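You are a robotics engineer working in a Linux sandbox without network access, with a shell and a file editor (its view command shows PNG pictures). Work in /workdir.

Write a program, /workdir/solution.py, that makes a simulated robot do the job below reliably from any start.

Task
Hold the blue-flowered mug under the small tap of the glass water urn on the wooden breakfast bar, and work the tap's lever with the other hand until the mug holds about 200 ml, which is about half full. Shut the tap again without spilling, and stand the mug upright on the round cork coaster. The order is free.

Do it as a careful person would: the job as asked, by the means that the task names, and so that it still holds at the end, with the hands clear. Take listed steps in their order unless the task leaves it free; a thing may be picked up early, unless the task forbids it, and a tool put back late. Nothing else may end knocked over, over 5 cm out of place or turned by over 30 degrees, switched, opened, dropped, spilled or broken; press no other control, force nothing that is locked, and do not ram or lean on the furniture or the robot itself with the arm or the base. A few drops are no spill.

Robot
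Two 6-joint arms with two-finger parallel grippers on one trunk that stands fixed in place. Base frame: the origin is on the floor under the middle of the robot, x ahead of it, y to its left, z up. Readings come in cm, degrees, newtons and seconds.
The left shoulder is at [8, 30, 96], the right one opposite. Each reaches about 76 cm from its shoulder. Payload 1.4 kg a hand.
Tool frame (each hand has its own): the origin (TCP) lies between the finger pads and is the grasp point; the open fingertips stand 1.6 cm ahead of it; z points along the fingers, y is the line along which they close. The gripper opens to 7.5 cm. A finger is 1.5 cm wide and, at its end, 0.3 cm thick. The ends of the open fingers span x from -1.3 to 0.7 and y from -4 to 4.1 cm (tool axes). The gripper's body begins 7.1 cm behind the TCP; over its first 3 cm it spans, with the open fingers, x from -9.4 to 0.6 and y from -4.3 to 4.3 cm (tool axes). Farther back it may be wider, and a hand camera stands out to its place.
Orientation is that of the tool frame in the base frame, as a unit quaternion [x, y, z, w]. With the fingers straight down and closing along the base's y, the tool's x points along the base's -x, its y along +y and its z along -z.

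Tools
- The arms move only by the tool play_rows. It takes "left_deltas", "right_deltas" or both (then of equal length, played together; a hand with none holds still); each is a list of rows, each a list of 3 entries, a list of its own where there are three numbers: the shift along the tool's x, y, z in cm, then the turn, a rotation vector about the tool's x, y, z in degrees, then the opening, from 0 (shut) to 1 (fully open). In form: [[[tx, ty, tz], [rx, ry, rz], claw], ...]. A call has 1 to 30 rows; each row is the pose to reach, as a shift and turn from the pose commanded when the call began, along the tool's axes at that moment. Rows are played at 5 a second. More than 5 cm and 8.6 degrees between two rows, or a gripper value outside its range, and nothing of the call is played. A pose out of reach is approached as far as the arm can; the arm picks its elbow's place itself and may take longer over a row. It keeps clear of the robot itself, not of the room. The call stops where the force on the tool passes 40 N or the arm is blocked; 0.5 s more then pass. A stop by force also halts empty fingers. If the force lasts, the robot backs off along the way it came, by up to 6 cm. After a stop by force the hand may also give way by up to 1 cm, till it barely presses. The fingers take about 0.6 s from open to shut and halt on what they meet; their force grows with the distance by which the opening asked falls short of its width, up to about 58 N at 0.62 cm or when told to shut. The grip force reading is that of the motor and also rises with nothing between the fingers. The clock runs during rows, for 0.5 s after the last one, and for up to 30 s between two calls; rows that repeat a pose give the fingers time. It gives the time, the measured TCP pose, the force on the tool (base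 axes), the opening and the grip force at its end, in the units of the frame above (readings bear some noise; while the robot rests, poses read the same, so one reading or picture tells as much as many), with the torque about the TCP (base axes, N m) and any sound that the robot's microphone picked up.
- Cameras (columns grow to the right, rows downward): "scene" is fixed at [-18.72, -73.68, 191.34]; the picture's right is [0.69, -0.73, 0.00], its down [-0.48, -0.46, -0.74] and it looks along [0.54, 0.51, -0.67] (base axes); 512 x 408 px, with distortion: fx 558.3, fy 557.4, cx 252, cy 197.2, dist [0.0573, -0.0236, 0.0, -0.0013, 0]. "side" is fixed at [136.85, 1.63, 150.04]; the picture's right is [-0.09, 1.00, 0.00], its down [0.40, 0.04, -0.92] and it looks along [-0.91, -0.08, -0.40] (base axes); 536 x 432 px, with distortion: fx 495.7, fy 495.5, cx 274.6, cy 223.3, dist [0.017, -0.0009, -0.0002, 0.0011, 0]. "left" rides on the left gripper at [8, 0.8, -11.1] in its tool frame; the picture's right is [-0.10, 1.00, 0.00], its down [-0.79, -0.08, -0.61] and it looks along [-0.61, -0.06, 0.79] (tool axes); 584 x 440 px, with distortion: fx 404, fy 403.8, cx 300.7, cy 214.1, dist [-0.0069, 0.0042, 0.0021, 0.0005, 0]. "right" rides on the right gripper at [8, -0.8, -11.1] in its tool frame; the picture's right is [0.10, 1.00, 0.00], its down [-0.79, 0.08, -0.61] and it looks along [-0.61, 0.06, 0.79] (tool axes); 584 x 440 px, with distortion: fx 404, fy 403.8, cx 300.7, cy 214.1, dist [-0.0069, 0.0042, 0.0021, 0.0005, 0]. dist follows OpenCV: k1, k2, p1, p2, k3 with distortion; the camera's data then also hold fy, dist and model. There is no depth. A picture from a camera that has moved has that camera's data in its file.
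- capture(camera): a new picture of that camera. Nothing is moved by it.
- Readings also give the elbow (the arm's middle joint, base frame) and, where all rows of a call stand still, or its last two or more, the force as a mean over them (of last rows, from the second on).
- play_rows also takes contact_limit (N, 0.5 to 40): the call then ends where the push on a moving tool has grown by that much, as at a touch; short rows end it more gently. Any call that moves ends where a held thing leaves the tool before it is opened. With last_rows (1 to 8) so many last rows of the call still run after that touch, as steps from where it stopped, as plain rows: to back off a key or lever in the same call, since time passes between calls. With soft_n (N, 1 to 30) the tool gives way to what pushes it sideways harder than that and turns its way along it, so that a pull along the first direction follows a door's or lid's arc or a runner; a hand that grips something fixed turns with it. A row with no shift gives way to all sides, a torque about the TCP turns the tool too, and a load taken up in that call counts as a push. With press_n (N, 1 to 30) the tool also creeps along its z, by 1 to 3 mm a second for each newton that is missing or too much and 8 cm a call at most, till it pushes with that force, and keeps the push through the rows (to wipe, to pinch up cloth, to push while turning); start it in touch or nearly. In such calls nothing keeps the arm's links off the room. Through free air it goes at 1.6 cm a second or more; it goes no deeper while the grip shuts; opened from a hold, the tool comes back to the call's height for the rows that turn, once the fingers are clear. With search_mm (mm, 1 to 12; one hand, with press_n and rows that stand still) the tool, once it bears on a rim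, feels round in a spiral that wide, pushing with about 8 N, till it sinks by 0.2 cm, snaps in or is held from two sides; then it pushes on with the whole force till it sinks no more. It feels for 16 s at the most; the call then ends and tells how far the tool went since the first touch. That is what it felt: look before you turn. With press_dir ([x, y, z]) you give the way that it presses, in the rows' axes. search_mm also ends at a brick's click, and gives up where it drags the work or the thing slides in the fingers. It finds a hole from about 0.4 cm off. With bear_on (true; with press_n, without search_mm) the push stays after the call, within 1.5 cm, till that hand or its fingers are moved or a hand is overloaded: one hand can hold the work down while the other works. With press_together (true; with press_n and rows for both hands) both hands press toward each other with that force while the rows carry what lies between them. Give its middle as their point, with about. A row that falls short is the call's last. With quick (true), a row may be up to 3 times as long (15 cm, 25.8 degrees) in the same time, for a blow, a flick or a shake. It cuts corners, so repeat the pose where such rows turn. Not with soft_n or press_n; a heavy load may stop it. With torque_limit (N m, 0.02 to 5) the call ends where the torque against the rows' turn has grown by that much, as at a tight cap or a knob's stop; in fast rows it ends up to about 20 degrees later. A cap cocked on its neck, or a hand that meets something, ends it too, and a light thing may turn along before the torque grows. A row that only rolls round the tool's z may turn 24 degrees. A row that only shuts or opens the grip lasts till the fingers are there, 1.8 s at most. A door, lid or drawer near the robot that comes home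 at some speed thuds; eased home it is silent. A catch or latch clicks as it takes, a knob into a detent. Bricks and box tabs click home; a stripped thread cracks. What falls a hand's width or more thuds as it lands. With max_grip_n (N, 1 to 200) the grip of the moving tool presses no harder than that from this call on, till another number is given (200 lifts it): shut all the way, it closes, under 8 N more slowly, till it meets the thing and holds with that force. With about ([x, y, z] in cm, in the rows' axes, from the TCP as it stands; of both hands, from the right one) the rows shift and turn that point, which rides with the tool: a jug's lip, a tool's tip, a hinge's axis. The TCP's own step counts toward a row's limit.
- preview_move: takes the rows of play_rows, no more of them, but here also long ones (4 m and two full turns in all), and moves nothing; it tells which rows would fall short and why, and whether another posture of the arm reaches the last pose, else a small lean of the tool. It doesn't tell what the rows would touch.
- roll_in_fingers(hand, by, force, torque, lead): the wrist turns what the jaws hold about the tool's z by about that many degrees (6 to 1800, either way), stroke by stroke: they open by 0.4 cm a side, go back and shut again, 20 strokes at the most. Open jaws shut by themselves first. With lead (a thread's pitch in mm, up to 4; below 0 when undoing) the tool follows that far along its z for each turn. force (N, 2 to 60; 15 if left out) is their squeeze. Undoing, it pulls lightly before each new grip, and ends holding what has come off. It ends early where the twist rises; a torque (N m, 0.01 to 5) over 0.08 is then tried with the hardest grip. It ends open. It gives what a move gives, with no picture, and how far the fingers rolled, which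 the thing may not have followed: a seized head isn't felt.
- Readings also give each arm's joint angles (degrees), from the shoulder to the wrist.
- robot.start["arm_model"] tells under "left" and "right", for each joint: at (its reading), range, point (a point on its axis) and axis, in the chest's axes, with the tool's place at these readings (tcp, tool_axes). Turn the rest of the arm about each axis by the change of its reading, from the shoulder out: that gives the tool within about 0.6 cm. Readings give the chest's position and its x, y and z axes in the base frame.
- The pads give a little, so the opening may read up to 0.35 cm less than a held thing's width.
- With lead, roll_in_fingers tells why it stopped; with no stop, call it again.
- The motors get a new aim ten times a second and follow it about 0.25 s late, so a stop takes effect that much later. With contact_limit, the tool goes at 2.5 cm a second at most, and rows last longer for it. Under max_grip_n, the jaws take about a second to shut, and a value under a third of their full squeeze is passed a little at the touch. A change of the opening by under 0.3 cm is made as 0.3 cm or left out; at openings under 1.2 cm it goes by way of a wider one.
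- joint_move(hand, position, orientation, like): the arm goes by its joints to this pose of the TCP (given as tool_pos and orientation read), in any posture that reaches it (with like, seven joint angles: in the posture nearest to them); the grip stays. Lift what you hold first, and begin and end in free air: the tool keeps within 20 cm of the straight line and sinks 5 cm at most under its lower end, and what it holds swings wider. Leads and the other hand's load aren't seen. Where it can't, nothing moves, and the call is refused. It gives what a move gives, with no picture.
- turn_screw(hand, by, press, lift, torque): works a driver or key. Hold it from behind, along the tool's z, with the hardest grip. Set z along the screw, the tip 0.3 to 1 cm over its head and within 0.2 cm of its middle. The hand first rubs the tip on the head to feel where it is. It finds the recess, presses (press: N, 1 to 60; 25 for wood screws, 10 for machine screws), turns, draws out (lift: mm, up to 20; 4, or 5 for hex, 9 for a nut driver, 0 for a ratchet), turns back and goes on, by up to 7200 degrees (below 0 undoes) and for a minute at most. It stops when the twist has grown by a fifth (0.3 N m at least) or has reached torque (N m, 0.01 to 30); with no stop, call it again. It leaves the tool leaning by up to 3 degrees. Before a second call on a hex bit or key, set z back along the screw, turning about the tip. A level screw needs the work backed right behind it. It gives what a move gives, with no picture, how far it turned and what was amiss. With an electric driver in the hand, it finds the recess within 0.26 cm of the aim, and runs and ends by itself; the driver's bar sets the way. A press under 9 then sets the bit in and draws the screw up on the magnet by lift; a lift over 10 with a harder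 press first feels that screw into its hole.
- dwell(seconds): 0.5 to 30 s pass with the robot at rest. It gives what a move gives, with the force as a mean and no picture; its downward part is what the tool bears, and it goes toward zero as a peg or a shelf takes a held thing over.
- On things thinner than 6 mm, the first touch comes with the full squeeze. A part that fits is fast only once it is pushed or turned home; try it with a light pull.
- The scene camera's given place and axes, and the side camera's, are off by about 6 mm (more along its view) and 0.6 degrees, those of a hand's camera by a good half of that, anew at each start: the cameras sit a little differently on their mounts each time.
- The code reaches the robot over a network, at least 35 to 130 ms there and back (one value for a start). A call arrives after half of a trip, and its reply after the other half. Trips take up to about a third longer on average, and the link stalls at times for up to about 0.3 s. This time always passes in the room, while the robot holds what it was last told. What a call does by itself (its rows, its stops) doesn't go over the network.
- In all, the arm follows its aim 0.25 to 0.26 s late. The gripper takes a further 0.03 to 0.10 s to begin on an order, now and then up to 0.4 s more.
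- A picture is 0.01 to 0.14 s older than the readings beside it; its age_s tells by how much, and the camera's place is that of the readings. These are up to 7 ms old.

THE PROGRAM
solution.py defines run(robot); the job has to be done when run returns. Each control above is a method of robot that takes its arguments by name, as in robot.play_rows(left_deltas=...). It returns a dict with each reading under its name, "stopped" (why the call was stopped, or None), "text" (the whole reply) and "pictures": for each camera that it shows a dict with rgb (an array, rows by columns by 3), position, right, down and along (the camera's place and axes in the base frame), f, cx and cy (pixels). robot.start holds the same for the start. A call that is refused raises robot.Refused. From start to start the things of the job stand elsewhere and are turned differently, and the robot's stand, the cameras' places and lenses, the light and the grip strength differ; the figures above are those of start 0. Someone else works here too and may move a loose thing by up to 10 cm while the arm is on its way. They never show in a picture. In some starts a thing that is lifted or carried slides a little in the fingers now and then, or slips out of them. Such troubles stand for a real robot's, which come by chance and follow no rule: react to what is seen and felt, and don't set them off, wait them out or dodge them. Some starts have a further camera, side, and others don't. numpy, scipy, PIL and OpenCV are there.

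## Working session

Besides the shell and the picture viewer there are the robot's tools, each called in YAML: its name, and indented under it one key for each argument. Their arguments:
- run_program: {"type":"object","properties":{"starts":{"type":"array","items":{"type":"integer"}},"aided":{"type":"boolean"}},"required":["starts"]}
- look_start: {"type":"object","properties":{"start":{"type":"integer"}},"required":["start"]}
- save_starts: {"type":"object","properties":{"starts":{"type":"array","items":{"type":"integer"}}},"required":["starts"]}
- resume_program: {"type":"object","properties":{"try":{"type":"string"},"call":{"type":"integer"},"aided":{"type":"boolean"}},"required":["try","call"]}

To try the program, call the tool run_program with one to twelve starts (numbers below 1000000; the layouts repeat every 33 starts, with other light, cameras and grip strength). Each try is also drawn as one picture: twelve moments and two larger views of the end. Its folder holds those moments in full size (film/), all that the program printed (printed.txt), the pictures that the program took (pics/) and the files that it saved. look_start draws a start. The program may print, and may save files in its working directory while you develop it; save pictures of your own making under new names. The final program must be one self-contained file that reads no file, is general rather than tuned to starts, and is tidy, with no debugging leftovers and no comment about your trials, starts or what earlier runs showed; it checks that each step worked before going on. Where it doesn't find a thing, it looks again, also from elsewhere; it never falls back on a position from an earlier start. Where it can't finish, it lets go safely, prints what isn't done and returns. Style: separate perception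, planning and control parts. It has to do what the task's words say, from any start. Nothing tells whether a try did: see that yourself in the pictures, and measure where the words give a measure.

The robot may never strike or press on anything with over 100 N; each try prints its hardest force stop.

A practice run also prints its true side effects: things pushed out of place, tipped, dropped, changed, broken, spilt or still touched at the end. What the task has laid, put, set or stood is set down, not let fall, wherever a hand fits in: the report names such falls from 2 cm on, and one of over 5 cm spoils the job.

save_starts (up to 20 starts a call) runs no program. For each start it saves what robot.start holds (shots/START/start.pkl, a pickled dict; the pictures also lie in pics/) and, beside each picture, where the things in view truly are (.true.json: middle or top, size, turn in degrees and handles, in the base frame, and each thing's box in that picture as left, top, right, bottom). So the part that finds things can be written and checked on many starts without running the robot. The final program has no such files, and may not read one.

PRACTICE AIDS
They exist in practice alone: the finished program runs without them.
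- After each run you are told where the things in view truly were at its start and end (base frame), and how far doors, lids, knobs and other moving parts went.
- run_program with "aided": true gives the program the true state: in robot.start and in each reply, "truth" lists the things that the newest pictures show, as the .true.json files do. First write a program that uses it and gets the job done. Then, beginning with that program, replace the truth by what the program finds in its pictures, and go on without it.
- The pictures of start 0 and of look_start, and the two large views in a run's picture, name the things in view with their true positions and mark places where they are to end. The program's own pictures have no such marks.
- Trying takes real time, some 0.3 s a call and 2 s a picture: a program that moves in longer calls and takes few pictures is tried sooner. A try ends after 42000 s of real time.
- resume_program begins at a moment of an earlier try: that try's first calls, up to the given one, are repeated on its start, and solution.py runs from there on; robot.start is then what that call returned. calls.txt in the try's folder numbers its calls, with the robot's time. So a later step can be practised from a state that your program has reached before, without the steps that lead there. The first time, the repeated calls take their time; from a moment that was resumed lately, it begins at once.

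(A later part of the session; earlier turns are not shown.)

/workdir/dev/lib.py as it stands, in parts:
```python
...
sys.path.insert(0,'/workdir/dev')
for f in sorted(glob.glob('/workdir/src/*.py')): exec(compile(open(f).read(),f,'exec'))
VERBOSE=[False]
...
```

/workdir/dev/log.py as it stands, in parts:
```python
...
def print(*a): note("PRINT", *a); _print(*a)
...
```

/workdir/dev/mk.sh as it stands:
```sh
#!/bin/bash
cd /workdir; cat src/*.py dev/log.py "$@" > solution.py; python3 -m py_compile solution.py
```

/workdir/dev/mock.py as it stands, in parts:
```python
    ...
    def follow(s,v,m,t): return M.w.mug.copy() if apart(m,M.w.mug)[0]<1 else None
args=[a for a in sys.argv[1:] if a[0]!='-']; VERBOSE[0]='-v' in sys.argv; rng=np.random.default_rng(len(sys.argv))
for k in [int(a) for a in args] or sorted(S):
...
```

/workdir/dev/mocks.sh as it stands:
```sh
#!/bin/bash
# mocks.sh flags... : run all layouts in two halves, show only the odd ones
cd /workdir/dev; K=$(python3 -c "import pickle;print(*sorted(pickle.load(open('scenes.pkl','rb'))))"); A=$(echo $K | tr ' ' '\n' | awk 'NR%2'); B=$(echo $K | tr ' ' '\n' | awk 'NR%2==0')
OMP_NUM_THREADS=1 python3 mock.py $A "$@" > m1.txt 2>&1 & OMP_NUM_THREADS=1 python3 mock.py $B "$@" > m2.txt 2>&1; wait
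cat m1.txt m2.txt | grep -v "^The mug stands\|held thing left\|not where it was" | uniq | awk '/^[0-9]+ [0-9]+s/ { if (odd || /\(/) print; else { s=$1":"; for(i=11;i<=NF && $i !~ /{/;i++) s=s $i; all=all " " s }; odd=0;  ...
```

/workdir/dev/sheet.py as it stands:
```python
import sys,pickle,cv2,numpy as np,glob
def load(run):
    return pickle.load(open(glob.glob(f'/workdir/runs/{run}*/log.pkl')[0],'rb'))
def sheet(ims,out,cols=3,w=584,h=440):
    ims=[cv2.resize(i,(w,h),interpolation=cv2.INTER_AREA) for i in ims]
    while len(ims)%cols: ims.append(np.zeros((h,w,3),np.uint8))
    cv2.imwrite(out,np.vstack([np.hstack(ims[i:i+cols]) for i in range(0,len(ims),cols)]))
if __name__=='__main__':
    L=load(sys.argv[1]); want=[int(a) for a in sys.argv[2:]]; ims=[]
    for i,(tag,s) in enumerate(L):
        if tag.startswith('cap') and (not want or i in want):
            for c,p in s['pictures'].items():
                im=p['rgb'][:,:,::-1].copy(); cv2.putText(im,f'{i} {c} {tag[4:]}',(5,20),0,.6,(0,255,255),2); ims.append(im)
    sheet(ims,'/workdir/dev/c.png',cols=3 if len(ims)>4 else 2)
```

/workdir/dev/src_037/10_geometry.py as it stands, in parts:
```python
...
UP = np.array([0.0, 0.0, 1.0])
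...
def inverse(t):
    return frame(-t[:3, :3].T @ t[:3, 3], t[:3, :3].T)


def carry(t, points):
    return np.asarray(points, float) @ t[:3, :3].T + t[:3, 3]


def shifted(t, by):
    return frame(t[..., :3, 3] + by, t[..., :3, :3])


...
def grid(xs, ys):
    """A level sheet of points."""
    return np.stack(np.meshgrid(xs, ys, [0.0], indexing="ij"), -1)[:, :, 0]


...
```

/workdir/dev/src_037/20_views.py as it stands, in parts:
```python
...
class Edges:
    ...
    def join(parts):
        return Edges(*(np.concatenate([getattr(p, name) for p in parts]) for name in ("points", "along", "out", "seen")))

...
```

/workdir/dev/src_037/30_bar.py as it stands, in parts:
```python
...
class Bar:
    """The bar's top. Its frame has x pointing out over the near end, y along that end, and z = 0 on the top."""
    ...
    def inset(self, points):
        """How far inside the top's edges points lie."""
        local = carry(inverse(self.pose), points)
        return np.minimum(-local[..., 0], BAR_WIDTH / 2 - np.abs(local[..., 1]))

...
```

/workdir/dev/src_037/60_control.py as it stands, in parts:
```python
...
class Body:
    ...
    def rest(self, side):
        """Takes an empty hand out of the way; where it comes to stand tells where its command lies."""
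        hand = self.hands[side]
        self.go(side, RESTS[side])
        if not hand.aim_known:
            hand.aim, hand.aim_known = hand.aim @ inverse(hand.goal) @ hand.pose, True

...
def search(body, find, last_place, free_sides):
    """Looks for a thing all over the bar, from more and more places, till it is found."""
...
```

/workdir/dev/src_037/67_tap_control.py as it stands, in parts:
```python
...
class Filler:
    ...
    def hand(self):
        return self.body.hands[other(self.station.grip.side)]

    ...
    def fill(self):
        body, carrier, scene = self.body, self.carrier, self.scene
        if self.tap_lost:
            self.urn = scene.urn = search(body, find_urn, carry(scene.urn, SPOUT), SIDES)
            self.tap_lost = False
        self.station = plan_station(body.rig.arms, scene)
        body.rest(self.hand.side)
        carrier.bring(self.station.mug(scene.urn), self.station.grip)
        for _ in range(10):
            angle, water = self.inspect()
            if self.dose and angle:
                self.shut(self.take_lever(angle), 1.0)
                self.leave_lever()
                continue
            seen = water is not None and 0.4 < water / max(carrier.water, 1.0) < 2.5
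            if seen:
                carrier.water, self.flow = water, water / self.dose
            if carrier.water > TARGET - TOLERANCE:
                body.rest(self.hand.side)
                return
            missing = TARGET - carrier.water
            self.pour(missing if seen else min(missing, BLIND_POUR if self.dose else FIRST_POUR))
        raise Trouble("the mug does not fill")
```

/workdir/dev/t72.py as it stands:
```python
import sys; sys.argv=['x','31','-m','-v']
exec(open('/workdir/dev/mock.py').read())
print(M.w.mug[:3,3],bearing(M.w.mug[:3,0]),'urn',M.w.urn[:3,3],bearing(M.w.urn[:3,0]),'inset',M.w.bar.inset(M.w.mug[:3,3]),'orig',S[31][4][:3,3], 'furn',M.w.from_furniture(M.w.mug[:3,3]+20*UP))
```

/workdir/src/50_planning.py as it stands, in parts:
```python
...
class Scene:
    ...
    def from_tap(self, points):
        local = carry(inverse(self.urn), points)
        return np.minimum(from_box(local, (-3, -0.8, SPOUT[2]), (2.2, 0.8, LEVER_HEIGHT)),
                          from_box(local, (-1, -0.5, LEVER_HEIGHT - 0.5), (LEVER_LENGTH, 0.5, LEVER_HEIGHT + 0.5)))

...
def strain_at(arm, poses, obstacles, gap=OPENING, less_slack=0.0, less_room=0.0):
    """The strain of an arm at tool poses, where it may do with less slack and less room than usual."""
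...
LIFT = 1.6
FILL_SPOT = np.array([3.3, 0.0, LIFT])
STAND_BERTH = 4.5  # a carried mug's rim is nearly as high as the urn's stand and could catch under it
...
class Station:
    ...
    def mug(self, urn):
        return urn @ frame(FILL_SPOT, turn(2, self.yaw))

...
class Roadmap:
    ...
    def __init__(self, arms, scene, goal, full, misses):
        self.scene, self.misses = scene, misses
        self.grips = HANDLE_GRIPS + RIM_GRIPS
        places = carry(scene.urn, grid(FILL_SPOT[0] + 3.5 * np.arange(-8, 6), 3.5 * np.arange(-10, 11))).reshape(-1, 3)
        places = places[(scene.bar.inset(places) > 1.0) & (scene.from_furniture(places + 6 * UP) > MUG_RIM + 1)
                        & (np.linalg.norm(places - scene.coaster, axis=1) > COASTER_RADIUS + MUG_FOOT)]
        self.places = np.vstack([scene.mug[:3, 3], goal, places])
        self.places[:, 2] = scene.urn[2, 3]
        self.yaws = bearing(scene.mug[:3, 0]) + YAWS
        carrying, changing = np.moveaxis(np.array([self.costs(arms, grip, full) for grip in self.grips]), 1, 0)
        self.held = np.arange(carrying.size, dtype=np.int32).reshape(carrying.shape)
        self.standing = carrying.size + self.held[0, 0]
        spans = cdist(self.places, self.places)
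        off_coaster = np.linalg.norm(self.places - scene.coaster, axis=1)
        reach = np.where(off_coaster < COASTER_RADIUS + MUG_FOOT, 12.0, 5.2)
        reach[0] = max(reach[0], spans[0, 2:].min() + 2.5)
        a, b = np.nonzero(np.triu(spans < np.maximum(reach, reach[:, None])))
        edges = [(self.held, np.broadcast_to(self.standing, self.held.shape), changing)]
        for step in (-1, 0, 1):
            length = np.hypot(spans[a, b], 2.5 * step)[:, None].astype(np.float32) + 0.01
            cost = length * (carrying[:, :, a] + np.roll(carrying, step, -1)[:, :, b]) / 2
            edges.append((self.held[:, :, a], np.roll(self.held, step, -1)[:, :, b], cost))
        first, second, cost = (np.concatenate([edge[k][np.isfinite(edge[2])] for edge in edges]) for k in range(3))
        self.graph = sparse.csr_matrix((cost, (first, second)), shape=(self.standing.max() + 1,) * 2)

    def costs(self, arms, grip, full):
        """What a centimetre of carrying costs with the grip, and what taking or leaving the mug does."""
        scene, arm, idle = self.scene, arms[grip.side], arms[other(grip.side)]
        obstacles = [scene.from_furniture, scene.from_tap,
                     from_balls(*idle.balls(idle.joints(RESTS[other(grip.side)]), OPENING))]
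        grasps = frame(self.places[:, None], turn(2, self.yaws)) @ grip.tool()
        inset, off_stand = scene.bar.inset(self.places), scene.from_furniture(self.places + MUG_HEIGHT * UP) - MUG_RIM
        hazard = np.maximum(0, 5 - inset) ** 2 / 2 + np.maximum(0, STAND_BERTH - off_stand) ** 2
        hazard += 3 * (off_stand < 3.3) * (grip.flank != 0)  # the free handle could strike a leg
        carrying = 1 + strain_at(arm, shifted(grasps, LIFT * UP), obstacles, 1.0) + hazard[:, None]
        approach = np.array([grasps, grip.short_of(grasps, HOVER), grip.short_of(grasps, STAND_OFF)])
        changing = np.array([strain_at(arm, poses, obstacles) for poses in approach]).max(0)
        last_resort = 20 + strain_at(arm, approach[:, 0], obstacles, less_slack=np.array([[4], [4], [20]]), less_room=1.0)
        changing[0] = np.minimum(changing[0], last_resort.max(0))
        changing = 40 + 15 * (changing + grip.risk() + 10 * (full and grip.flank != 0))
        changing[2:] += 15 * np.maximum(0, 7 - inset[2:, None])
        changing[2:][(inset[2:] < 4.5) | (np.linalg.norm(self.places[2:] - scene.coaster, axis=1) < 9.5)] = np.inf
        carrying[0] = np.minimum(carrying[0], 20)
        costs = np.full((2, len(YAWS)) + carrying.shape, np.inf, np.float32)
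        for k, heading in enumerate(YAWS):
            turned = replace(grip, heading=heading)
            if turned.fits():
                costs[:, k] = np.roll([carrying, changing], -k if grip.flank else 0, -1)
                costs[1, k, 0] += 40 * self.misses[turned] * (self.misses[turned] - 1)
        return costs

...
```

```bash
cd /workdir && cat > dev/t82.py <<'EOF'
exec(open('/workdir/dev/lib.py').read())
import re
S=pickle.load(open('/workdir/dev/scenes.pkl','rb'))
def rd(f): return {int(l.split()[0]):l for l in f if re.match(r'\d+ \d+s',l)}
A=rd(open('/workdir/dev/m_before.txt')); B=rd(list(open('/workdir/dev/m1.txt'))+list(open('/workdir/dev/m2.txt')))
g=lambda l,k: re.search("'"+k+r"': \(?([-0-9.]+)",l).group(1)
for k in sorted(S):
    name,bp,u,c,m=S[k]; bar=Bar(bp)
    print(k,'inset at fill %.1f'%bar.inset(carry(u,FILL_SPOT)),'coaster %.1f'%bar.inset(c),'mug %.1f'%bar.inset(m[:3,3]),'| inset',g(A[k],'inset'),g(B[k],'inset'),'| gap',g(A[k],'mug-urn'),g(B[k],'mug-urn'),'| tap',g(A[k],'tap'),g(B[k],'tap'),'| arms',g(A[k],'arms'),g(B[k],'arms'), carry(u,FILL_SPOT)[:2])
EOF
python3 dev/t82.py
```

```text
0 inset at fill 11.7 coaster 8.4 mug 4.8 | inset 4.8 4.8 | gap 1.6 4.4 | tap 3.0 2.2 | arms 2.2 2.2 [ 57.42 -12.7 ]
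1 inset at fill 14.2 coaster 5.5 mug 5.8 | inset 5.5 5.5 | gap 4.2 4.6 | tap 4.0 3.9 | arms 2.6 2.6 [58.99  0.98]
2 inset at fill 7.3 coaster 10.2 mug 7.2 | inset 7.2 3.8 | gap 1.6 4.3 | tap 1.8 1.8 | arms 3.3 3.3 [52.26 -9.3 ]
3 inset at fill 12.2 coaster 4.2 mug 7.3 | inset 4.2 4.2 | gap 1.6 4.1 | tap 4.0 4.0 | arms 2.2 2.2 [61.38  1.42]
4 inset at fill 12.2 coaster 5.1 mug 7.9 | inset 5.1 5.1 | gap 1.6 4.4 | tap 3.4 3.7 | arms 2.3 2.2 [56.14 11.95]
5 inset at fill 3.0 coaster 7.0 mug 8.1 | inset 3.5 3.0 | gap 1.6 2.1 | tap 2.5 0.6 | arms 2.0 1.9 [48.32  0.79]
6 inset at fill 11.9 coaster 8.1 mug 6.0 | inset 6.0 6.0 | gap 1.6 4.3 | tap 3.6 3.6 | arms 1.8 2.5 [ 60.34 -10.63]
7 inset at fill 16.0 coaster 9.0 mug 9.2 | inset 9.0 9.0 | gap 1.6 4.5 | tap 4.0 4.0 | arms 1.3 1.3 [65.29 -3.96]
8 inset at fill 12.3 coaster 6.8 mug 3.9 | inset 3.9 3.8 | gap 1.7 4.4 | tap 3.3 3.3 | arms 2.3 3.1 [59.42 -6.46]
9 inset at fill 15.9 coaster 9.5 mug 10.7 | inset 9.2 9.5 | gap 1.6 4.7 | tap 4.0 4.0 | arms 2.2 2.2 [60.41 -3.62]
10 inset at fill 11.5 coaster 14.0 mug 4.8 | inset 4.8 4.8 | gap 1.6 4.0 | tap 1.9 2.3 | arms 1.8 2.0 [56.51 16.85]
11 inset at fill 15.6 coaster 5.5 mug 9.2 | inset 5.5 5.5 | gap 1.6 4.4 | tap 3.8 4.0 | arms 1.8 1.8 [63.79 -3.45]
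12 inset at fill 8.9 coaster 10.9 mug 6.1 | inset 5.9 5.3 | gap 1.6 3.9 | tap 2.9 1.4 | arms 2.6 2.6 [ 52.88 -19.21]
13 inset at fill 12.3 coaster 6.1 mug 4.5 | inset 4.5 4.5 | gap 1.7 4.5 | tap 2.6 4.0 | arms 2.2 2.2 [60.67  1.69]
14 inset at fill 3.5 coaster 5.0 mug 6.5 | inset 4.0 3.5 | gap 1.6 2.1 | tap 2.5 0.5 | arms 2.0 1.9 [48.31  0.99]
15 inset at fill 12.1 coaster 3.9 mug 5.2 | inset 3.9 3.9 | gap 1.6 4.3 | tap 3.7 3.7 | arms 1.8 1.8 [61.65  2.44]
16 inset at fill 2.0 coaster 9.0 mug 5.5 | inset 2.5 2.0 | gap 1.6 2.1 | tap 2.0 1.3 | arms 2.0 2.2 [46.35  1.55]
17 inset at fill 12.0 coaster 5.0 mug 4.1 | inset 4.1 4.1 | gap 2.4 4.4 | tap 3.7 2.6 | arms 2.6 2.9 [56.94 -3.38]
18 inset at fill 5.7 coaster 3.8 mug 4.4 | inset 3.8 2.2 | gap 1.7 2.2 | tap 3.0 2.8 | arms 1.7 3.1 [57.28  1.01]
19 inset at fill 12.2 coaster 6.7 mug 6.3 | inset 6.3 6.3 | gap 1.7 4.4 | tap 2.7 3.0 | arms 1.7 3.1 [52.22 -6.92]
20 inset at fill 6.1 coaster 8.0 mug 10.0 | inset 6.5 2.6 | gap 1.6 2.1 | tap 2.6 2.7 | arms 3.7 3.6 [50.26 -4.56]
21 inset at fill 18.3 coaster 9.7 mug 6.8 | inset 6.8 6.8 | gap 4.2 4.4 | tap 2.8 2.8 | arms 3.0 2.7 [65.69 -8.34]
22 inset at fill 3.7 coaster 3.9 mug 7.2 | inset 3.9 3.7 | gap 1.6 2.1 | tap 3.0 2.1 | arms 3.3 3.3 [52.17  6.15]
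23 inset at fill 6.6 coaster 6.8 mug 9.9 | inset 6.8 2.9 | gap 1.6 4.4 | tap 3.3 2.9 | arms 3.3 3.6 [49.37 -8.71]
27 inset at fill 3.6 coaster 5.5 mug 7.6 | inset 4.1 3.5 | gap 1.6 2.1 | tap 2.7 2.0 | arms 1.7 2.2 [55.14 -4.91]
29 inset at fill 1.8 coaster 8.7 mug 8.2 | inset 2.2 1.7 | gap 1.6 2.1 | tap 2.9 3.4 | arms 2.9 2.9 [54.56 -8.9 ]
30 inset at fill 12.3 coaster 10.5 mug 3.3 | inset 3.3 3.3 | gap 1.6 4.3 | tap 3.0 3.2 | arms 2.9 2.9 [55.14 -7.27]
31 inset at fill 11.5 coaster 4.1 mug 7.0 | inset 4.1 4.1 | gap 1.7 4.3 | tap 3.5 4.0 | arms 2.9 2.9 [56.94 -1.58]
```

```bash
cd /workdir && cat > dev/t83.py <<'EOF'
import glob,pickle,re,sys,numpy as np
np.set_printoptions(precision=2,suppress=True,linewidth=200,legacy="1.25")
E=[];P=[]
for d in sorted(glob.glob('/workdir/runs/03[1-9]_*')):
    try: txt=open(d+'/out.txt').read(); R=pickle.load(open(d+'/rig.pkl','rb')); L=pickle.load(open(d+'/log.pkl','rb'))
    except Exception: continue
    tap=None
    for tag,s in L:
        for t in s.get('truth') or []:
            if t['name']=='water filter urn tap' and tap is None and abs(t['now'])<.1: tap=t
    piv=np.array(tap['pivot'][:2]); x=np.array(tap['handles'][0][:2])-piv; x/=np.linalg.norm(x); axis=piv-12.3*x
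    s0=int(re.search(r'#(\d+) \[[\d.]+\] stand_on_coaster',txt).group(1))
    marks=[m for m in R['marks'] if m[3] is not None]
    m0=[m for m in marks if m[0]<=s0][-1]; mug0,_,urn=m0[3]
    ax=(urn@[-12.3,0,0,1])[:2]; shift=mug0[:2,3]-(urn@[2.8,0,0,1])[:2]
    for i,v in re.findall(r'#(\d+) \[[\d.]+\] check_hold \[([^\]]*)\]',txt):
        i=int(i); b=np.array(v.split(),float)[:2]
        t=[t for t in L[i][1].get('truth') or [] if t['name']=='floral mug']
        if not t: continue
        t=t[0]; a=np.radians(t['yaw']); c=np.array(t['centre'][:2])-2*np.array([np.cos(a),np.sin(a)]); g=np.linalg.norm(c-axis)
        if g<19 and np.linalg.norm(c-piv-2.8*x)>3.5:
            (E if i>s0 else P).append((g-np.linalg.norm(b-ax),g-np.linalg.norm(b-ax-shift)))
    del L
for n,e in (('after',E),('before',P)):
    e=np.array(e); print(n,len(e),'true-believed gap: survey urn / updated'); print(np.percentile(e,[0,5,25,50,75,95,100],axis=0).T)
EOF
python3 dev/t83.py
```

```text
Traceback (most recent call last):
  File "/workdir/dev/t83.py", line 12, in <module>
    s0=int(re.search(r'#(\d+) \[[\d.]+\] stand_on_coaster',txt).group(1))
           ^^^^^^^^^^^^^^^^^^^^^^^^^^^^^^^^^^^^^^^^^^^^^^^^^^^^^^^^^^
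AttributeError: 'NoneType' object has no attribute 'group'
```

```bash
cd /workdir && sed -i "s/^    s0=int(re.search/    if 'stand_on_coaster' not in txt: continue\n    s0=int(re.search/" dev/t83.py && python3 dev/t83.py
```

```text
after 99 true-believed gap: survey urn / updated
[[-1.98 -1.77 -1.39 -0.78 -0.38  0.14  1.55]
 [-2.1  -1.43 -0.61 -0.24 -0.01  0.71  1.68]]
before 81 true-believed gap: survey urn / updated
[[-1.84 -1.56 -0.82 -0.44  0.05  0.91  1.35]
 [-3.38 -2.31 -1.45 -0.75 -0.31  0.83  1.34]]
```

```bash
cd /workdir && python3 - <<'EOF'
def sub(path, old, new):
    s = open(path).read()
    assert s.count(old) == 1, (path, old, s.count(old))
    open(path, "w").write(s.replace(old, new))
sub("src/50_planning.py", "FILL_SPOT = np.array([3.3, 0.0, LIFT])", "FILL_SPOT = np.array([3.1, 0.0, LIFT])")
sub("src/50_planning.py", "hazard = np.maximum(0, 5 - inset) ** 2 / 2 + ", "hazard = np.maximum(0, 5 - inset) ** 2 + ")
sub("src/50_planning.py", "grid(FILL_SPOT[0] + 3.5 * np.arange(-8, 6), 3.5 * np.arange(-10, 11))", "grid(FILL_SPOT[0] + 3.5 * np.r_[-8:6, 0.5], 3.5 * np.r_[-10:11])")
sub("src/67_tap_control.py", """                body.rest(self.hand.side)
                return
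""", """                body.rest(self.hand.side)
                skew = (scene.mug[:3, 3] - carry(scene.urn, FILL_SPOT)) * (1, 1, 0)
                scene.urn = shifted(scene.urn, skew)  # as the holding arm has found it
                return
""")
EOF
bash dev/mocks.sh; python3 dev/t82.py | awk '{ if ($5 < 9) print }'; grep -ho "'mug-urn': (\?[-0-9.]*" dev/m1.txt dev/m2.txt | sed 's/.*[ (]//' | sort -n | tr '\n' ' '
```

```text
14 194s calls 71 pics 51 water 201 off 0.0 rH lH {'furn': 3.3, 'arms': 1.9, 'slack': 11.0, 'tap': (0.3, 29), 'mug': 1.6, 'inset': 3.7, 'mug-urn': 1.9} 6
30 189s calls 70 pics 50 water 201 off 0.0 rH lH {'furn': 3.3, 'arms': 2.9, 'slack': 10.9, 'tap': 3.1, 'mug': (-0.1, 1), 'inset': 3.3, 'mug-urn': 4.3} 6
5 195s calls 71 pics 51 water 201 off 0.0 rR lH {'furn': 3.3, 'arms': 1.9, 'slack': 11.0, 'tap': (0.4, 29), 'mug': 1.5, 'inset': 3.2, 'mug-urn': 1.9} 5
 0:rRlH 2:rHlH 4:rHlH 6:rHlH 8:rRrHlH 10:rRlRrHlH 12:rRrRlH 16:rRrRlH 18:rRlHrHlH 20:rHlH 22:lH 27:rRrHlH 1:rRlH 3:rHlH 7:rHlH 9:rRrHlH 11:rRrHlH 13:lH 15:rRrHlH 17:rRlH 19:rRrHlH 21:rRlHrHlH 23:rRrHlH 29:rRrHlH 31:rRrHlH
2 inset at fill 7.5 coaster 10.2 mug 7.2 | inset 7.2 5.7 | gap 1.6 3.5 | tap 1.8 1.8 | arms 3.3 3.3 [52.46 -9.3 ]
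5 inset at fill 3.2 coaster 7.0 mug 8.1 | inset 3.5 3.2 | gap 1.6 1.9 | tap 2.5 0.4 | arms 2.0 1.9 [48.52  0.79]
14 inset at fill 3.7 coaster 5.0 mug 6.5 | inset 4.0 3.7 | gap 1.6 1.9 | tap 2.5 0.3 | arms 2.0 1.9 [48.51  0.99]
16 inset at fill 2.2 coaster 9.0 mug 5.5 | inset 2.5 2.2 | gap 1.6 1.9 | tap 2.0 1.1 | arms 2.0 2.3 [46.55  1.55]
18 inset at fill 5.9 coaster 3.8 mug 4.4 | inset 3.8 3.8 | gap 1.7 3.5 | tap 3.0 3.4 | arms 1.7 2.1 [57.42  0.87]
20 inset at fill 6.3 coaster 8.0 mug 10.0 | inset 6.5 4.5 | gap 1.6 3.5 | tap 2.6 2.9 | arms 3.7 3.3 [50.46 -4.56]
22 inset at fill 3.9 coaster 3.9 mug 7.2 | inset 3.9 3.9 | gap 1.6 1.9 | tap 3.0 1.9 | arms 3.3 3.3 [52.37  6.15]
23 inset at fill 6.8 coaster 6.8 mug 9.9 | inset 6.8 4.9 | gap 1.6 3.5 | tap 3.3 2.8 | arms 3.3 3.7 [49.57 -8.72]
27 inset at fill 3.8 coaster 5.5 mug 7.6 | inset 4.1 3.7 | gap 1.6 1.9 | tap 2.7 2.1 | arms 1.7 2.1 [55.29 -5.04]
29 inset at fill 2.0 coaster 8.7 mug 8.2 | inset 2.2 1.9 | gap 1.6 1.9 | tap 2.9 2.6 | arms 2.9 2.9 [54.76 -8.9 ]
1.9 1.9 1.9 1.9 1.9 1.9 3.5 3.5 3.5 3.5 3.8 3.9 4.1 4.2 4.3 4.3 4.3 4.3 4.3 4.4 4.4 4.4 4.4 4.4 4.5 4.5 4.5 4.6 
```

```bash
cd /workdir/dev && cat > t84.py <<'EOF'
import sys
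src=open('/workdir/dev/mock.py').read()
src=src.replace("args=[a for a in sys.argv","""
def _w(cls,name):
    f=getattr(cls,name)
    def g(self,*a,**k):
        print(M.n,name,*[x for x in a if isinstance(x,(str,Grip))],carry(inverse(M.w.urn),M.w.mug[:3,3]),M.worst.get('tap')); return f(self,*a,**k)
    setattr(cls,name,g)
for n in ('pick_up','carry_along','set_down','sight'): _w(Carrier,n)
for n in ('go',): _w(Body,n)
args=[a for a in sys.argv""")
exec(src)
EOF
python3 t84.py 14 -v | head -24
```

```text
   station (np.float64(0.860283859975671), Station(grip=Grip(side='left', pitch=55, flank=0, heading=180.0), yaw=np.float64(-90.0), pitch=80, angle=35))
8 go right [-10.92  21.7    0.  ] (21.3, 3)
   legs 297 [('r', 55, 0, 180, [52.0, -13.0], 154), ('l', 55, 0, 180, [49.0, 1.0], 94)]
9 pick_up Grip(side='right', pitch=55, flank=0, heading=np.float64(180.0)) [-10.92  21.7    0.  ] (21.3, 3)
9 go left [-10.92  21.7    0.  ] (21.3, 3)
10 go right [-10.92  21.7    0.  ] (21.3, 3)
11 sight right [-10.92  21.7    0.  ] (16.8, 11)
12 sight right [-10.92  21.7    0.  ] (15.9, 12)
15 carry_along [-10.92  21.7    1.6 ] (15.8, 13)
18 set_down [-0.4 14.   1.6] (4.5, 17)
22 sight right [-0.4 14.   0. ] (3.3, 21)
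   legs 202 [('l', 55, 0, 180, [49.0, 1.0], 94)]
22 pick_up Grip(side='left', pitch=55, flank=0, heading=np.float64(180.0)) [-0.4 14.   0. ] (3.3, 21)
22 go right [-0.4 14.   0. ] (3.3, 21)
23 go left [-0.4 14.   0. ] (3.3, 21)
24 sight left [-0.4 14.   0. ] (3.3, 21)
25 sight left [-0.4 14.   0. ] (3.3, 21)
28 carry_along [-0.4 14.   1.6] (3.3, 21)
31 go right [3.1 0.  1.6] (0.3, 29)
32 go right [3.1 0.  1.6] (0.3, 29)
43 go right [3.1 0.  1.6] (0.3, 29)
44 go right [3.1 0.  1.6] (0.3, 29)
54 go right [3.1 0.  1.6] (0.3, 29)
55 go right [3.1 0.  1.6] (0.3, 29)
```

```bash
cd /workdir && python3 - <<'EOF'
def sub(path, old, new):
    s = open(path).read()
    assert s.count(old) == 1, (path, old, s.count(old))
    open(path, "w").write(s.replace(old, new))
sub("src/50_planning.py", "hazard = np.maximum(0, 5 - inset) ** 2 + np.maximum(0, STAND_BERTH - off_stand) ** 2", "hazard = (np.maximum(0, 5 - inset) ** 2 + np.maximum(0, STAND_BERTH - off_stand) ** 2) / 2")
EOF
bash dev/mocks.sh; python3 dev/t82.py | cut -d'|' -f1-5 | sed 's/coaster.*mug [0-9.]* //'
```

```text
30 189s calls 70 pics 50 water 201 off 0.0 rH lH {'furn': 3.3, 'arms': 2.9, 'slack': 10.9, 'tap': 3.1, 'mug': (-0.1, 1), 'inset': 3.3, 'mug-urn': 4.3} 6
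5 195s calls 71 pics 51 water 201 off 0.0 rR lH {'furn': 3.3, 'arms': 1.9, 'slack': 11.0, 'tap': (0.4, 29), 'mug': 1.5, 'inset': 3.2, 'mug-urn': 1.9} 5
 0:rRlH 2:rHlH 4:rHlH 6:rHlH 8:rRrHlH 10:rRlRrHlH 12:rRrRlH 14:rHlH 16:rRrRlH 18:rRlHrHlH 20:rHlH 22:lH 27:rRrHlH 1:rRlH 3:rHlH 7:rHlH 9:rRrHlH 11:rRrHlH 13:lH 15:rRrHlH 17:rRlH 19:rRrHlH 21:rRlHrHlH 23:rRrHlH 29:rRrHlH 31:rRrHlH
0 inset at fill 11.9 | inset 4.8 4.8 | gap 1.6 4.3 | tap 3.0 2.2 | arms 2.2 2.2 [ 57.62 -12.69]
1 inset at fill 14.4 | inset 5.5 5.5 | gap 4.2 4.6 | tap 4.0 3.8 | arms 2.6 2.6 [59.19  0.98]
2 inset at fill 7.5 | inset 7.2 5.7 | gap 1.6 3.5 | tap 1.8 1.8 | arms 3.3 3.3 [52.46 -9.3 ]
3 inset at fill 12.4 | inset 4.2 4.2 | gap 1.6 4.1 | tap 4.0 3.9 | arms 2.2 2.2 [61.58  1.42]
4 inset at fill 12.4 | inset 5.1 5.1 | gap 1.6 4.4 | tap 3.4 3.7 | arms 2.3 2.3 [56.34 11.95]
5 inset at fill 3.2 | inset 3.5 3.2 | gap 1.6 1.9 | tap 2.5 0.4 | arms 2.0 1.9 [48.52  0.79]
6 inset at fill 12.1 | inset 6.0 6.0 | gap 1.6 4.3 | tap 3.6 3.4 | arms 1.8 1.8 [ 60.54 -10.63]
7 inset at fill 16.2 | inset 9.0 9.0 | gap 1.6 4.5 | tap 4.0 4.0 | arms 1.3 1.3 [65.49 -3.96]
8 inset at fill 12.5 | inset 3.9 3.9 | gap 1.7 4.4 | tap 3.3 3.3 | arms 2.3 3.2 [59.57 -6.6 ]
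9 inset at fill 16.1 | inset 9.2 9.5 | gap 1.6 4.5 | tap 4.0 4.0 | arms 2.2 2.2 [60.61 -3.62]
10 inset at fill 11.7 | inset 4.8 4.8 | gap 1.6 3.9 | tap 1.9 2.1 | arms 1.8 1.9 [56.71 16.85]
11 inset at fill 15.8 | inset 5.5 5.5 | gap 1.6 4.3 | tap 3.8 4.0 | arms 1.8 1.8 [63.99 -3.45]
12 inset at fill 9.1 | inset 5.9 5.6 | gap 1.6 3.8 | tap 2.9 3.4 | arms 2.6 2.6 [ 53.08 -19.21]
13 inset at fill 12.5 | inset 4.5 4.5 | gap 1.7 4.5 | tap 2.6 4.0 | arms 2.2 2.2 [60.87  1.68]
14 inset at fill 3.7 | inset 4.0 3.7 | gap 1.6 1.9 | tap 2.5 1.6 | arms 2.0 1.9 [48.51  0.99]
15 inset at fill 12.3 | inset 3.9 3.9 | gap 1.6 4.2 | tap 3.7 3.7 | arms 1.8 1.8 [61.85  2.43]
16 inset at fill 2.2 | inset 2.5 2.2 | gap 1.6 1.9 | tap 2.0 1.1 | arms 2.0 2.3 [46.55  1.55]
17 inset at fill 12.2 | inset 4.1 4.1 | gap 2.4 4.4 | tap 3.7 2.4 | arms 2.6 2.9 [57.14 -3.38]
18 inset at fill 5.9 | inset 3.8 3.8 | gap 1.7 3.5 | tap 3.0 3.4 | arms 1.7 2.1 [57.42  0.87]
19 inset at fill 12.4 | inset 6.3 6.3 | gap 1.7 4.4 | tap 2.7 3.0 | arms 1.7 2.1 [52.36 -7.06]
20 inset at fill 6.3 | inset 6.5 4.5 | gap 1.6 3.5 | tap 2.6 2.9 | arms 3.7 3.3 [50.46 -4.56]
21 inset at fill 18.5 | inset 6.8 6.8 | gap 4.2 4.4 | tap 2.8 2.8 | arms 3.0 2.9 [65.83 -8.49]
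22 inset at fill 3.9 | inset 3.9 3.9 | gap 1.6 1.9 | tap 3.0 1.9 | arms 3.3 3.3 [52.37  6.15]
23 inset at fill 6.8 | inset 6.8 4.9 | gap 1.6 3.5 | tap 3.3 2.8 | arms 3.3 3.7 [49.57 -8.72]
27 inset at fill 3.8 | inset 4.1 3.7 | gap 1.6 1.9 | tap 2.7 2.5 | arms 1.7 2.1 [55.29 -5.04]
29 inset at fill 2.0 | inset 2.2 1.9 | gap 1.6 1.9 | tap 2.9 3.2 | arms 2.9 2.9 [54.76 -8.9 ]
30 inset at fill 12.5 | inset 3.3 3.3 | gap 1.6 4.3 | tap 3.0 3.1 | arms 2.9 2.9 [55.34 -7.27]
31 inset at fill 11.7 | inset 4.1 4.1 | gap 1.7 4.3 | tap 3.5 4.0 | arms 2.9 2.9 [57.14 -1.58]
```

```bash
cd /workdir && python3 - <<'EOF'
def sub(path, old, new):
    s = open(path).read()
    assert s.count(old) == 1, (path, old, s.count(old))
    open(path, "w").write(s.replace(old, new))
sub("src/50_planning.py", "        carrying = 1 + strain_at(arm, shifted(grasps, LIFT * UP), obstacles, 1.0) + hazard[:, None]\n",
"""        in_passing = obstacles + [lambda points: scene.from_tap(points) - 1.0]
        carrying = 1 + strain_at(arm, shifted(grasps, LIFT * UP), in_passing, 1.0) + hazard[:, None]
""")
EOF
bash dev/mocks.sh; python3 dev/t82.py | cut -d'|' -f1-5 | sed 's/coaster.*mug [0-9.]* //' | awk '{ if ($5 < 9 || $16 < 2.5) print }'; for f in -s -m; do echo "== $f"; bash dev/mocks.sh $f; done
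```

```text
30 189s calls 70 pics 50 water 201 off 0.0 rH lH {'furn': 3.3, 'arms': 2.9, 'slack': 10.9, 'tap': 3.1, 'mug': (-0.1, 1), 'inset': 3.3, 'mug-urn': 4.3} 6
 0:rRlH 2:rHlH 4:rHlH 6:rHlH 8:rRrHlH 10:rRlRrHlH 12:rRrRlH 14:rHlH 16:rRrRlH 18:rRlHrHlH 20:rHlH 22:lH 27:rRrHlH 1:rRlH 3:rHlH 5:rRlH 7:rHlH 9:rRrHlH 11:rRrHlH 13:lH 15:rRrHlH 17:rRlH 19:rRrHlH 21:rRlHrHlH 23:rRrHlH 29:rRrHlH 31:rRrHlH
2 inset at fill 7.5 | inset 7.2 5.7 | gap 1.6 3.5 | tap 1.8 1.8 | arms 3.3 3.3 [52.46 -9.3 ]
5 inset at fill 3.2 | inset 3.5 3.2 | gap 1.6 1.9 | tap 2.5 1.7 | arms 2.0 1.9 [48.52  0.79]
10 inset at fill 11.7 | inset 4.8 4.8 | gap 1.6 3.9 | tap 1.9 2.1 | arms 1.8 1.9 [56.71 16.85]
14 inset at fill 3.7 | inset 4.0 1.9 | gap 1.6 1.9 | tap 2.5 2.4 | arms 2.0 1.9 [48.51  0.99]
16 inset at fill 2.2 | inset 2.5 2.2 | gap 1.6 1.9 | tap 2.0 1.1 | arms 2.0 2.3 [46.55  1.55]
18 inset at fill 5.9 | inset 3.8 3.8 | gap 1.7 3.5 | tap 3.0 3.4 | arms 1.7 2.1 [57.42  0.87]
20 inset at fill 6.3 | inset 6.5 4.5 | gap 1.6 3.5 | tap 2.6 2.6 | arms 3.7 3.3 [50.46 -4.56]
22 inset at fill 3.9 | inset 3.9 3.9 | gap 1.6 1.9 | tap 3.0 1.9 | arms 3.3 3.3 [52.37  6.15]
23 inset at fill 6.8 | inset 6.8 4.9 | gap 1.6 3.5 | tap 3.3 2.8 | arms 3.3 3.7 [49.57 -8.72]
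27 inset at fill 3.8 | inset 4.1 2.6 | gap 1.6 2.0 | tap 2.7 4.0 | arms 1.7 2.1 [55.29 -5.04]
29 inset at fill 2.0 | inset 2.2 1.9 | gap 1.6 1.9 | tap 2.9 3.2 | arms 2.9 2.9 [54.76 -8.9 ]
== -s
2 227s calls 82 pics 59 water 201 off 0.0 rH lH lH {'furn': 1.4, 'arms': 3.3, 'slack': 10.0, 'tap': 1.8, 'mug': (0.9, 30), 'inset': 5.7, 'mug-urn': 3.0} 7
8 323s calls 122 pics 86 water 201 off 0.0 rR rH lR rH lH {'furn': 1.4, 'arms': 3.2, 'slack': 4.3, 'tap': (0.0, 51), 'mug': (0.7, 42), 'inset': 3.9, 'mug-urn': 4.4} 11
14 232s calls 84 pics 61 water 201 off 0.0 rH lH lH {'furn': 3.3, 'arms': 1.9, 'slack': 11.0, 'tap': 2.5, 'mug': (0.9, 31), 'inset': 1.9, 'mug-urn': 1.9} 7
27 254s calls 95 pics 71 water 200 off 0.0 rR rH rH lH {'furn': 1.7, 'arms': 2.1, 'slack': 9.2, 'tap': 4.0, 'mug': (0.9, 29), 'inset': 2.6, 'mug-urn': 2.1} 8
30 226s calls 82 pics 59 water 201 off 0.0 rH lH lH {'furn': 3.3, 'arms': 2.9, 'slack': 10.9, 'tap': 3.1, 'mug': (-0.1, 1), 'inset': 3.3, 'mug-urn': 4.3} 8
3 226s calls 81 pics 59 water 198 off 0.0 rH rH lH {'furn': 3.1, 'arms': 2.2, 'slack': 8.7, 'tap': 4.0, 'mug': (0.8, 18), 'inset': 4.2, 'mug-urn': 4.1} 8
13 192s calls 67 pics 48 water 201 off 0.0 lH lH {'furn': 1.8, 'arms': 2.2, 'slack': 3.0, 'tap': 4.0, 'mug': (0.8, 18), 'inset': 4.5, 'mug-urn': 4.5} 6
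29 239s calls 88 pics 64 water 201 off 0.0 rR rH lH {'furn': 3.6, 'arms': 2.9, 'slack': 11.0, 'tap': 3.2, 'mug': (0.9, 34), 'inset': 1.9, 'mug-urn': 1.9} 6
31 250s calls 93 pics 70 water 201 off 0.0 rR rH rH lH {'furn': 3.4, 'arms': 2.9, 'slack': 6.2, 'tap': 4.0, 'mug': (0.3, 30), 'inset': 4.1, 'mug-urn': 4.3} 9
 0:rRrRlH 4:rHlHlH 6:rHlHlH 10:rRlRrHrHlH 12:rRrRlH 16:rRrRrRlH 18:rRlHrHrHlH 20:rHlHlH 22:lHlH 1:rRlH 5:rRlHlH 7:rHrHlH 9:rRrHlHlH 11:rRrHlH 15:rRrHlH 17:rRrRlH 19:rRrHrHlH 21:rRlHrHlH 23:rRrHlH
== -m
Could not fill the mug this time, as there is no free way for the hand.
12 243s calls 82 pics 62 water 197 off 0.0 rR lH {'furn': 2.5, 'arms': 2.6, 'slack': 5.1, 'tap': 1.9, 'mug': 1.5, 'inset': 2.1, 'mug-urn': 3.8} 11
30 215s calls 77 pics 58 water 201 off 0.0 rH lH {'furn': 3.3, 'arms': 2.9, 'slack': 10.9, 'tap': 3.1, 'mug': (-0.1, 1), 'inset': 8.0, 'mug-urn': 4.3} 8
Could not fill the mug this time, as the hands have no way to bring the mug there.
Not done: fill the mug; stand it on the coaster.
31 337s calls 74 pics 75 water 0 off 49.6  {'furn': 5.0, 'arms': 11.2, 'slack': 8.6, 'tap': 6.4, 'mug': 8.5} 26
 0:rRlH 2:rRlH 4:rHlH 6:rHlH 8:rRrHlH 10:lRlRrHlH 14:rHlH 16:rRrRlH 18:rRlHrHlH 20:rHlH 22:rHlH 27:rRrHlH 1:rRlH 3:lH 5:rRlH 7:rHlH 9:rRrRlH 11:rRrHlH 13:rHlH 15:rRrHlH 17:rRlH 19:rRrHlH 21:rRrHlH 23:rRrHlH 29:rRrHlH
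```

```bash
cd /workdir && sed -i "s#for f in sorted(glob.glob('/workdir/src/\*.py'))#import os\nfor f in sorted(glob.glob(os.environ.get('SRC','/workdir/src')+'/*.py'))#" dev/lib.py && cat > dev/cmp.sh <<'EOF'
#!/bin/bash
# cmp.sh tag : all mock kinds, results in dev/cmp_<tag>.txt
cd /workdir; : > dev/cmp_$1.txt
for f in "" -s -m -t -u; do bash dev/mocks.sh $f > /dev/null; cat dev/m1.txt dev/m2.txt | sed "s/^/[$f] /" >> dev/cmp_$1.txt; done
for s in 1; do for f in -s -m; do SEED=$s bash dev/mocks.sh $f > /dev/null; cat dev/m1.txt dev/m2.txt | sed "s/^/[$f$s] /" >> dev/cmp_$1.txt; done; done
EOF
cat > dev/cmp.py <<'EOF'
import re,sys,numpy as np
for tag in sys.argv[1:]:
    T=open(f'/workdir/dev/cmp_{tag}.txt').read().splitlines(); R=[l for l in T if re.match(r'\[.*?\] \d+ \d+s',l)]
    print('==',tag,len(R),'runs; not done',sum('Not done' in l for l in T),'no free way',sum('no free way' in l for l in T),'tracebacks',sum('Traceback' in l for l in T),'mean s %.0f'%np.mean([int(re.search(r' (\d+)s',l).group(1)) for l in R]))
    print('   failed:',[l[:10] for l in R if float(re.search(r'off ([\d.]+)',l).group(1))>1])
    for k in ('furn','arms','tap','mug-urn','inset','slack'):
        v=sorted((float(m.group(1)),' '.join(l.split()[:2])) for l in R if (m:=re.search("'"+k+r"': \(?([-0-9.]+)",l)))
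        print('  ',k,np.percentile([a for a,_ in v],[2,5,10,25,50]).round(1),v[:5])
EOF
(SRC=/workdir/dev/src_037 bash dev/cmp.sh old; bash dev/cmp.sh new; python3 dev/cmp.py old new) 2>&1
```

```text
Still running in the background as job /tmp/bash_jobs.1000/322095d3d164 (pid 12268).
```

```bash
cat /tmp/bash_jobs.1000/322095d3d164/stdout
```

```text
== old 196 runs; not done 1 no free way 1 tracebacks 0 mean s 240
   failed: ['[-m] 31 33']
   furn [0.3 1.2 1.4 1.7 2.2] [(0.3, '[-s] 18'), (0.3, '[-s] 19'), (0.3, '[-t] 18'), (0.3, '[-t] 19'), (0.3, '[-t] 27')]
   arms [1.3 1.7 1.7 1.8 2.2] [(1.3, '[-m1] 7'), (1.3, '[-m] 7'), (1.3, '[-s1] 7'), (1.3, '[-s] 7'), (1.3, '[-t] 7')]
   tap [0.9 1.8 1.9 2.6 2.9] [(-0.3, '[-s] 8'), (-0.3, '[-t] 8'), (-0.3, '[-u] 8'), (0.6, '[-s1] 8'), (0.9, '[-m] 12')]
   mug-urn [1.6 1.6 1.6 1.6 1.6] [(1.2, '[-s] 20'), (1.3, '[-s1] 22'), (1.5, '[-s] 2'), (1.6, '[-m1] 0'), (1.6, '[-m1] 10')]
   inset [2.2 2.5 3.3 3.9 4.8] [(2.2, '[-m1] 29'), (2.2, '[-m] 29'), (2.2, '[-s1] 29'), (2.2, '[-s] 29'), (2.2, '[-t] 29')]
   slack [1.7 1.8 2.2 5.  8.5] [(1.6, '[-s1] 15'), (1.6, '[-s1] 8'), (1.7, '[-s1] 7'), (1.7, '[-t] 22'), (1.7, '[-u] 22')]
== new 196 runs; not done 1 no free way 1 tracebacks 0 mean s 242
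   failed: ['[-m] 31 33']
   furn [1.4 1.4 1.4 1.8 2.5] [(1.4, '[-s1] 2'), (1.4, '[-s1] 8'), (1.4, '[-s] 18'), (1.4, '[-s] 19'), (1.4, '[-s] 2')]
   arms [1.3 1.8 1.8 2.  2.2] [(1.3, '[-m1] 7'), (1.3, '[-m] 7'), (1.3, '[-s1] 7'), (1.3, '[-s] 7'), (1.3, '[-t] 7')]
   tap [0.3 1.2 1.8 2.4 3.2] [(0.0, '[-s] 8'), (0.0, '[-t] 8'), (0.0, '[-u] 8'), (0.3, '[-t] 16'), (0.3, '[-u] 16')]
   mug-urn [1.9 1.9 1.9 3.5 4.2] [(1.9, '[-m1] 14'), (1.9, '[-m1] 16'), (1.9, '[-m1] 22'), (1.9, '[-m1] 29'), (1.9, '[-m1] 5')]
   inset [1.9 1.9 2.2 3.9 4.5] [(1.9, '[-m1] 14'), (1.9, '[-m1] 29'), (1.9, '[-m] 14'), (1.9, '[-m] 29'), (1.9, '[-s1] 14')]
   slack [1.7 1.8 2.9 4.7 7.8] [(1.5, '[-s1] 14'), (1.5, '[-s1] 15'), (1.5, '[-t] 14'), (1.5, '[-u] 14'), (1.7, '[-t] 11')]
```

```bash
cd /workdir/dev && python3 t84.py 8 -u -v | grep -v "go \|station" | sed 's/np.float64//g' | cut -c1-200 | tail -32; python3 t84.py 16 -u -v | grep -v "station" | sed 's/np.float64//g' | cut -c1-200 | tail -42
```

```text
   legs 77 [('r', 65, 0, 180, [60.0, -7.0], -122)]
21 pick_up Grip(side='right', pitch=65, flank=0, heading=(180.0)) [ 6.6 10.5  0. ] (4.2, 16)
23 sight right [ 6.6 10.5  0. ] (4.2, 16)
24 sight right [ 6.6 10.5  0. ] (4.2, 16)
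27 carry_along [ 6.6 10.5  1.6] (4.2, 16)
Could not fill the mug this time, as a move ended early (the held thing left the tool).
55 set_down [ 2.02 -0.61  0.  ] (4.0, 53)
   legs 1046 [('l', 74, 1, 75, [57.0, -4.0], -120), ('r', 65, 0, 180, [60.0, -7.0], -120)]
63 pick_up Grip(side='left', pitch=74, flank=1, heading=(75.0)) [ 2.02 -0.61  0.  ] (4.0, 53)
64 sight left [ 2.02 -0.61  0.  ] (4.0, 53)
65 sight left [ 2.02 -0.61  0.  ] (0.9, 65)
68 carry_along [ 2.02 -0.61  1.6 ] (0.0, 66)
70 set_down [ 6.6 -0.   1.6] (0.0, 66)
74 sight left [6.6 0.  0. ] (0.0, 66)
   legs 85 [('r', 65, 0, 180, [60.0, -7.0], -120)]
74 pick_up Grip(side='right', pitch=65, flank=0, heading=(180.0)) [6.6 0.  0. ] (0.0, 66)
76 sight right [6.6 0.  0. ] (0.0, 66)
77 sight right [6.6 0.  0. ] (0.0, 66)
80 carry_along [ 6.6 -0.   1.6] (0.0, 66)
   legs 207 [('r', 65, 0, 180, [62.0, 1.0], 176), ('l', 65, 0, 180, [75.0, 13.0], 161)]
94 carry_along [ 3.1 -0.   1.6] (0.0, 66)
98 set_down [ 6.6 -7.   1.6] (0.0, 66)
102 sight right [ 6.6 -7.   0. ] (0.0, 66)
   legs 129 [('l', 65, 0, 180, [75.0, 13.0], 161)]
102 pick_up Grip(side='left', pitch=65, flank=0, heading=(180.0)) [ 6.6 -7.   0. ] (0.0, 66)
104 sight left [ 6.6 -7.   0. ] (0.0, 66)
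105 sight left [ 6.6 -7.   0. ] (0.0, 66)
108 carry_along [ 6.6 -7.   1.6] (0.0, 66)
116 set_down [  5.42 -25.01   2.3 ] (0.0, 66)
121 set_down [  5.42 -25.01   0.7 ] (0.0, 66)
The mug stands on the coaster with about 199 ml of water.
8 323s calls 122 pics 86 water 199 off 0.0 rR rH lR rH lH {'furn': 1.4, 'arms': 3.2, 'slack': 4.3, 'tap': (0.0, 66), 'mug': (0.7, 57), 'inset': 3.9, 'mug-urn': 4.4} 9
44 go right [3.1 0.  1.6] (1.1, 42)
45 go right [3.1 0.  1.6] (1.1, 42)
56 go right [3.1 0.  1.6] (1.1, 42)
57 go right [3.1 0.  1.6] (1.1, 42)
Could not fill the mug this time, as a move ended early (the held thing left the tool).
67 set_down [ 2.92 -0.15  0.  ] (1.1, 42)
69 go left [ 2.92 -0.15  0.  ] (1.1, 42)
70 go right [ 2.92 -0.15  0.  ] (1.1, 42)
71 go left [ 2.92 -0.15  0.  ] (1.1, 42)
72 go left [ 2.92 -0.15  0.  ] (1.1, 42)
73 go right [ 2.92 -0.15  0.  ] (1.1, 42)
74 go right [ 2.92 -0.15  0.  ] (1.1, 42)
75 go right [ 2.92 -0.15  0.  ] (1.1, 42)
   legs 1052 [('l', 74, -1, 210, [47.0, 2.0], 97), ('l', 55, 0, 180, [47.0, 2.0], 97)]
75 pick_up Grip(side='left', pitch=74, flank=-1, heading=(210.0)) [ 2.92 -0.15  0.  ] (1.1, 42)
75 go right [ 2.92 -0.15  0.  ] (1.1, 42)
75 go left [ 2.92 -0.15  0.  ] (1.1, 42)
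76 sight left [ 2.92 -0.15  0.  ] (1.1, 42)
77 sight left [ 2.92 -0.15  0.  ] (1.1, 42)
80 carry_along [ 2.92 -0.15  1.6 ] (0.3, 78)
82 set_down [ 2.92 -0.15  1.6 ] (0.3, 78)
86 sight left [ 2.92 -0.15  0.  ] (0.3, 86)
   legs 42 [('l', 55, 0, 180, [47.0, 2.0], 97)]
86 pick_up Grip(side='left', pitch=55, flank=0, heading=(180.0)) [ 2.92 -0.15  0.  ] (0.3, 86)
86 go right [ 2.92 -0.15  0.  ] (0.3, 86)
86 go left [ 2.92 -0.15  0.  ] (0.3, 86)
87 sight left [ 2.92 -0.15  0.  ] (0.3, 86)
88 sight left [ 2.92 -0.15  0.  ] (0.3, 86)
91 carry_along [ 2.92 -0.15  1.6 ] (0.3, 86)
93 go right [3.1 0.  1.6] (0.3, 86)
94 go right [3.1 0.  1.6] (0.3, 86)
   legs 161 [('l', 55, 0, 180, [54.0, 20.0], 130)]
95 carry_along [3.1 0.  1.6] (0.3, 86)
101 go right [ -3.86 -18.59   2.3 ] (0.3, 86)
102 go right [ -3.86 -18.59   2.3 ] (0.3, 86)
104 set_down [ -3.86 -18.59   2.3 ] (0.3, 86)
108 go left [ -3.86 -18.59   0.7 ] (0.3, 86)
109 set_down [ -3.86 -18.59   0.7 ] (0.3, 86)
109 go left [ -3.86 -18.59   0.7 ] (0.3, 86)
110 go right [ -3.86 -18.59   0.7 ] (0.3, 86)
The mug stands on the coaster with about 191 ml of water.
16 288s calls 110 pics 84 water 191 off 0.0 rR rR lH lR lH {'furn': 1.9, 'arms': 2.3, 'slack': 2.8, 'tap': (0.3, 86), 'mug': 1.3, 'inset': 2.2, 'mug-urn': 1.9} 7
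```

```bash
cd /workdir && diff -r dev/src_037 src; bash dev/mk.sh; wc -l solution.py
```

```text
diff -r dev/src_037/50_planning.py src/50_planning.py
122c122,123
< FILL_SPOT = np.array([2.8, 0.0, LIFT])
---
> FILL_SPOT = np.array([3.1, 0.0, LIFT])
> STAND_BERTH = 4.5  # a carried mug's rim is nearly as high as the urn's stand and could catch under it
212c213
<         places = carry(scene.urn, grid(FILL_SPOT[0] + 3.5 * np.arange(-8, 6), 3.5 * np.arange(-10, 11))).reshape(-1, 3)
---
>         places = carry(scene.urn, grid(FILL_SPOT[0] + 3.5 * np.r_[-8:6, 0.5], 3.5 * np.r_[-10:11])).reshape(-1, 3)
240,243c241,245
<         inset = scene.bar.inset(self.places)
<         carrying = 1 + strain_at(arm, shifted(grasps, LIFT * UP), obstacles, 1.0) + np.maximum(0, 5 - inset)[:, None] ** 2 / 2
<         if grip.flank:
<             carrying += 3 * (scene.from_furniture(self.places + 9 * UP) < 7.5)[:, None]
---
>         inset, off_stand = scene.bar.inset(self.places), scene.from_furniture(self.places + MUG_HEIGHT * UP) - MUG_RIM
>         hazard = (np.maximum(0, 5 - inset) ** 2 + np.maximum(0, STAND_BERTH - off_stand) ** 2) / 2
>         hazard += 3 * (off_stand < 3.3) * (grip.flank != 0)  # the free handle could strike a leg
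>         in_passing = obstacles + [lambda points: scene.from_tap(points) - 1.0]
>         carrying = 1 + strain_at(arm, shifted(grasps, LIFT * UP), in_passing, 1.0) + hazard[:, None]
diff -r dev/src_037/67_tap_control.py src/67_tap_control.py
135a136,137
>                 skew = (scene.mug[:3, 3] - carry(scene.urn, FILL_SPOT)) * (1, 1, 0)
>                 scene.urn = shifted(scene.urn, skew)  # as the holding arm has found it
1903 solution.py
```

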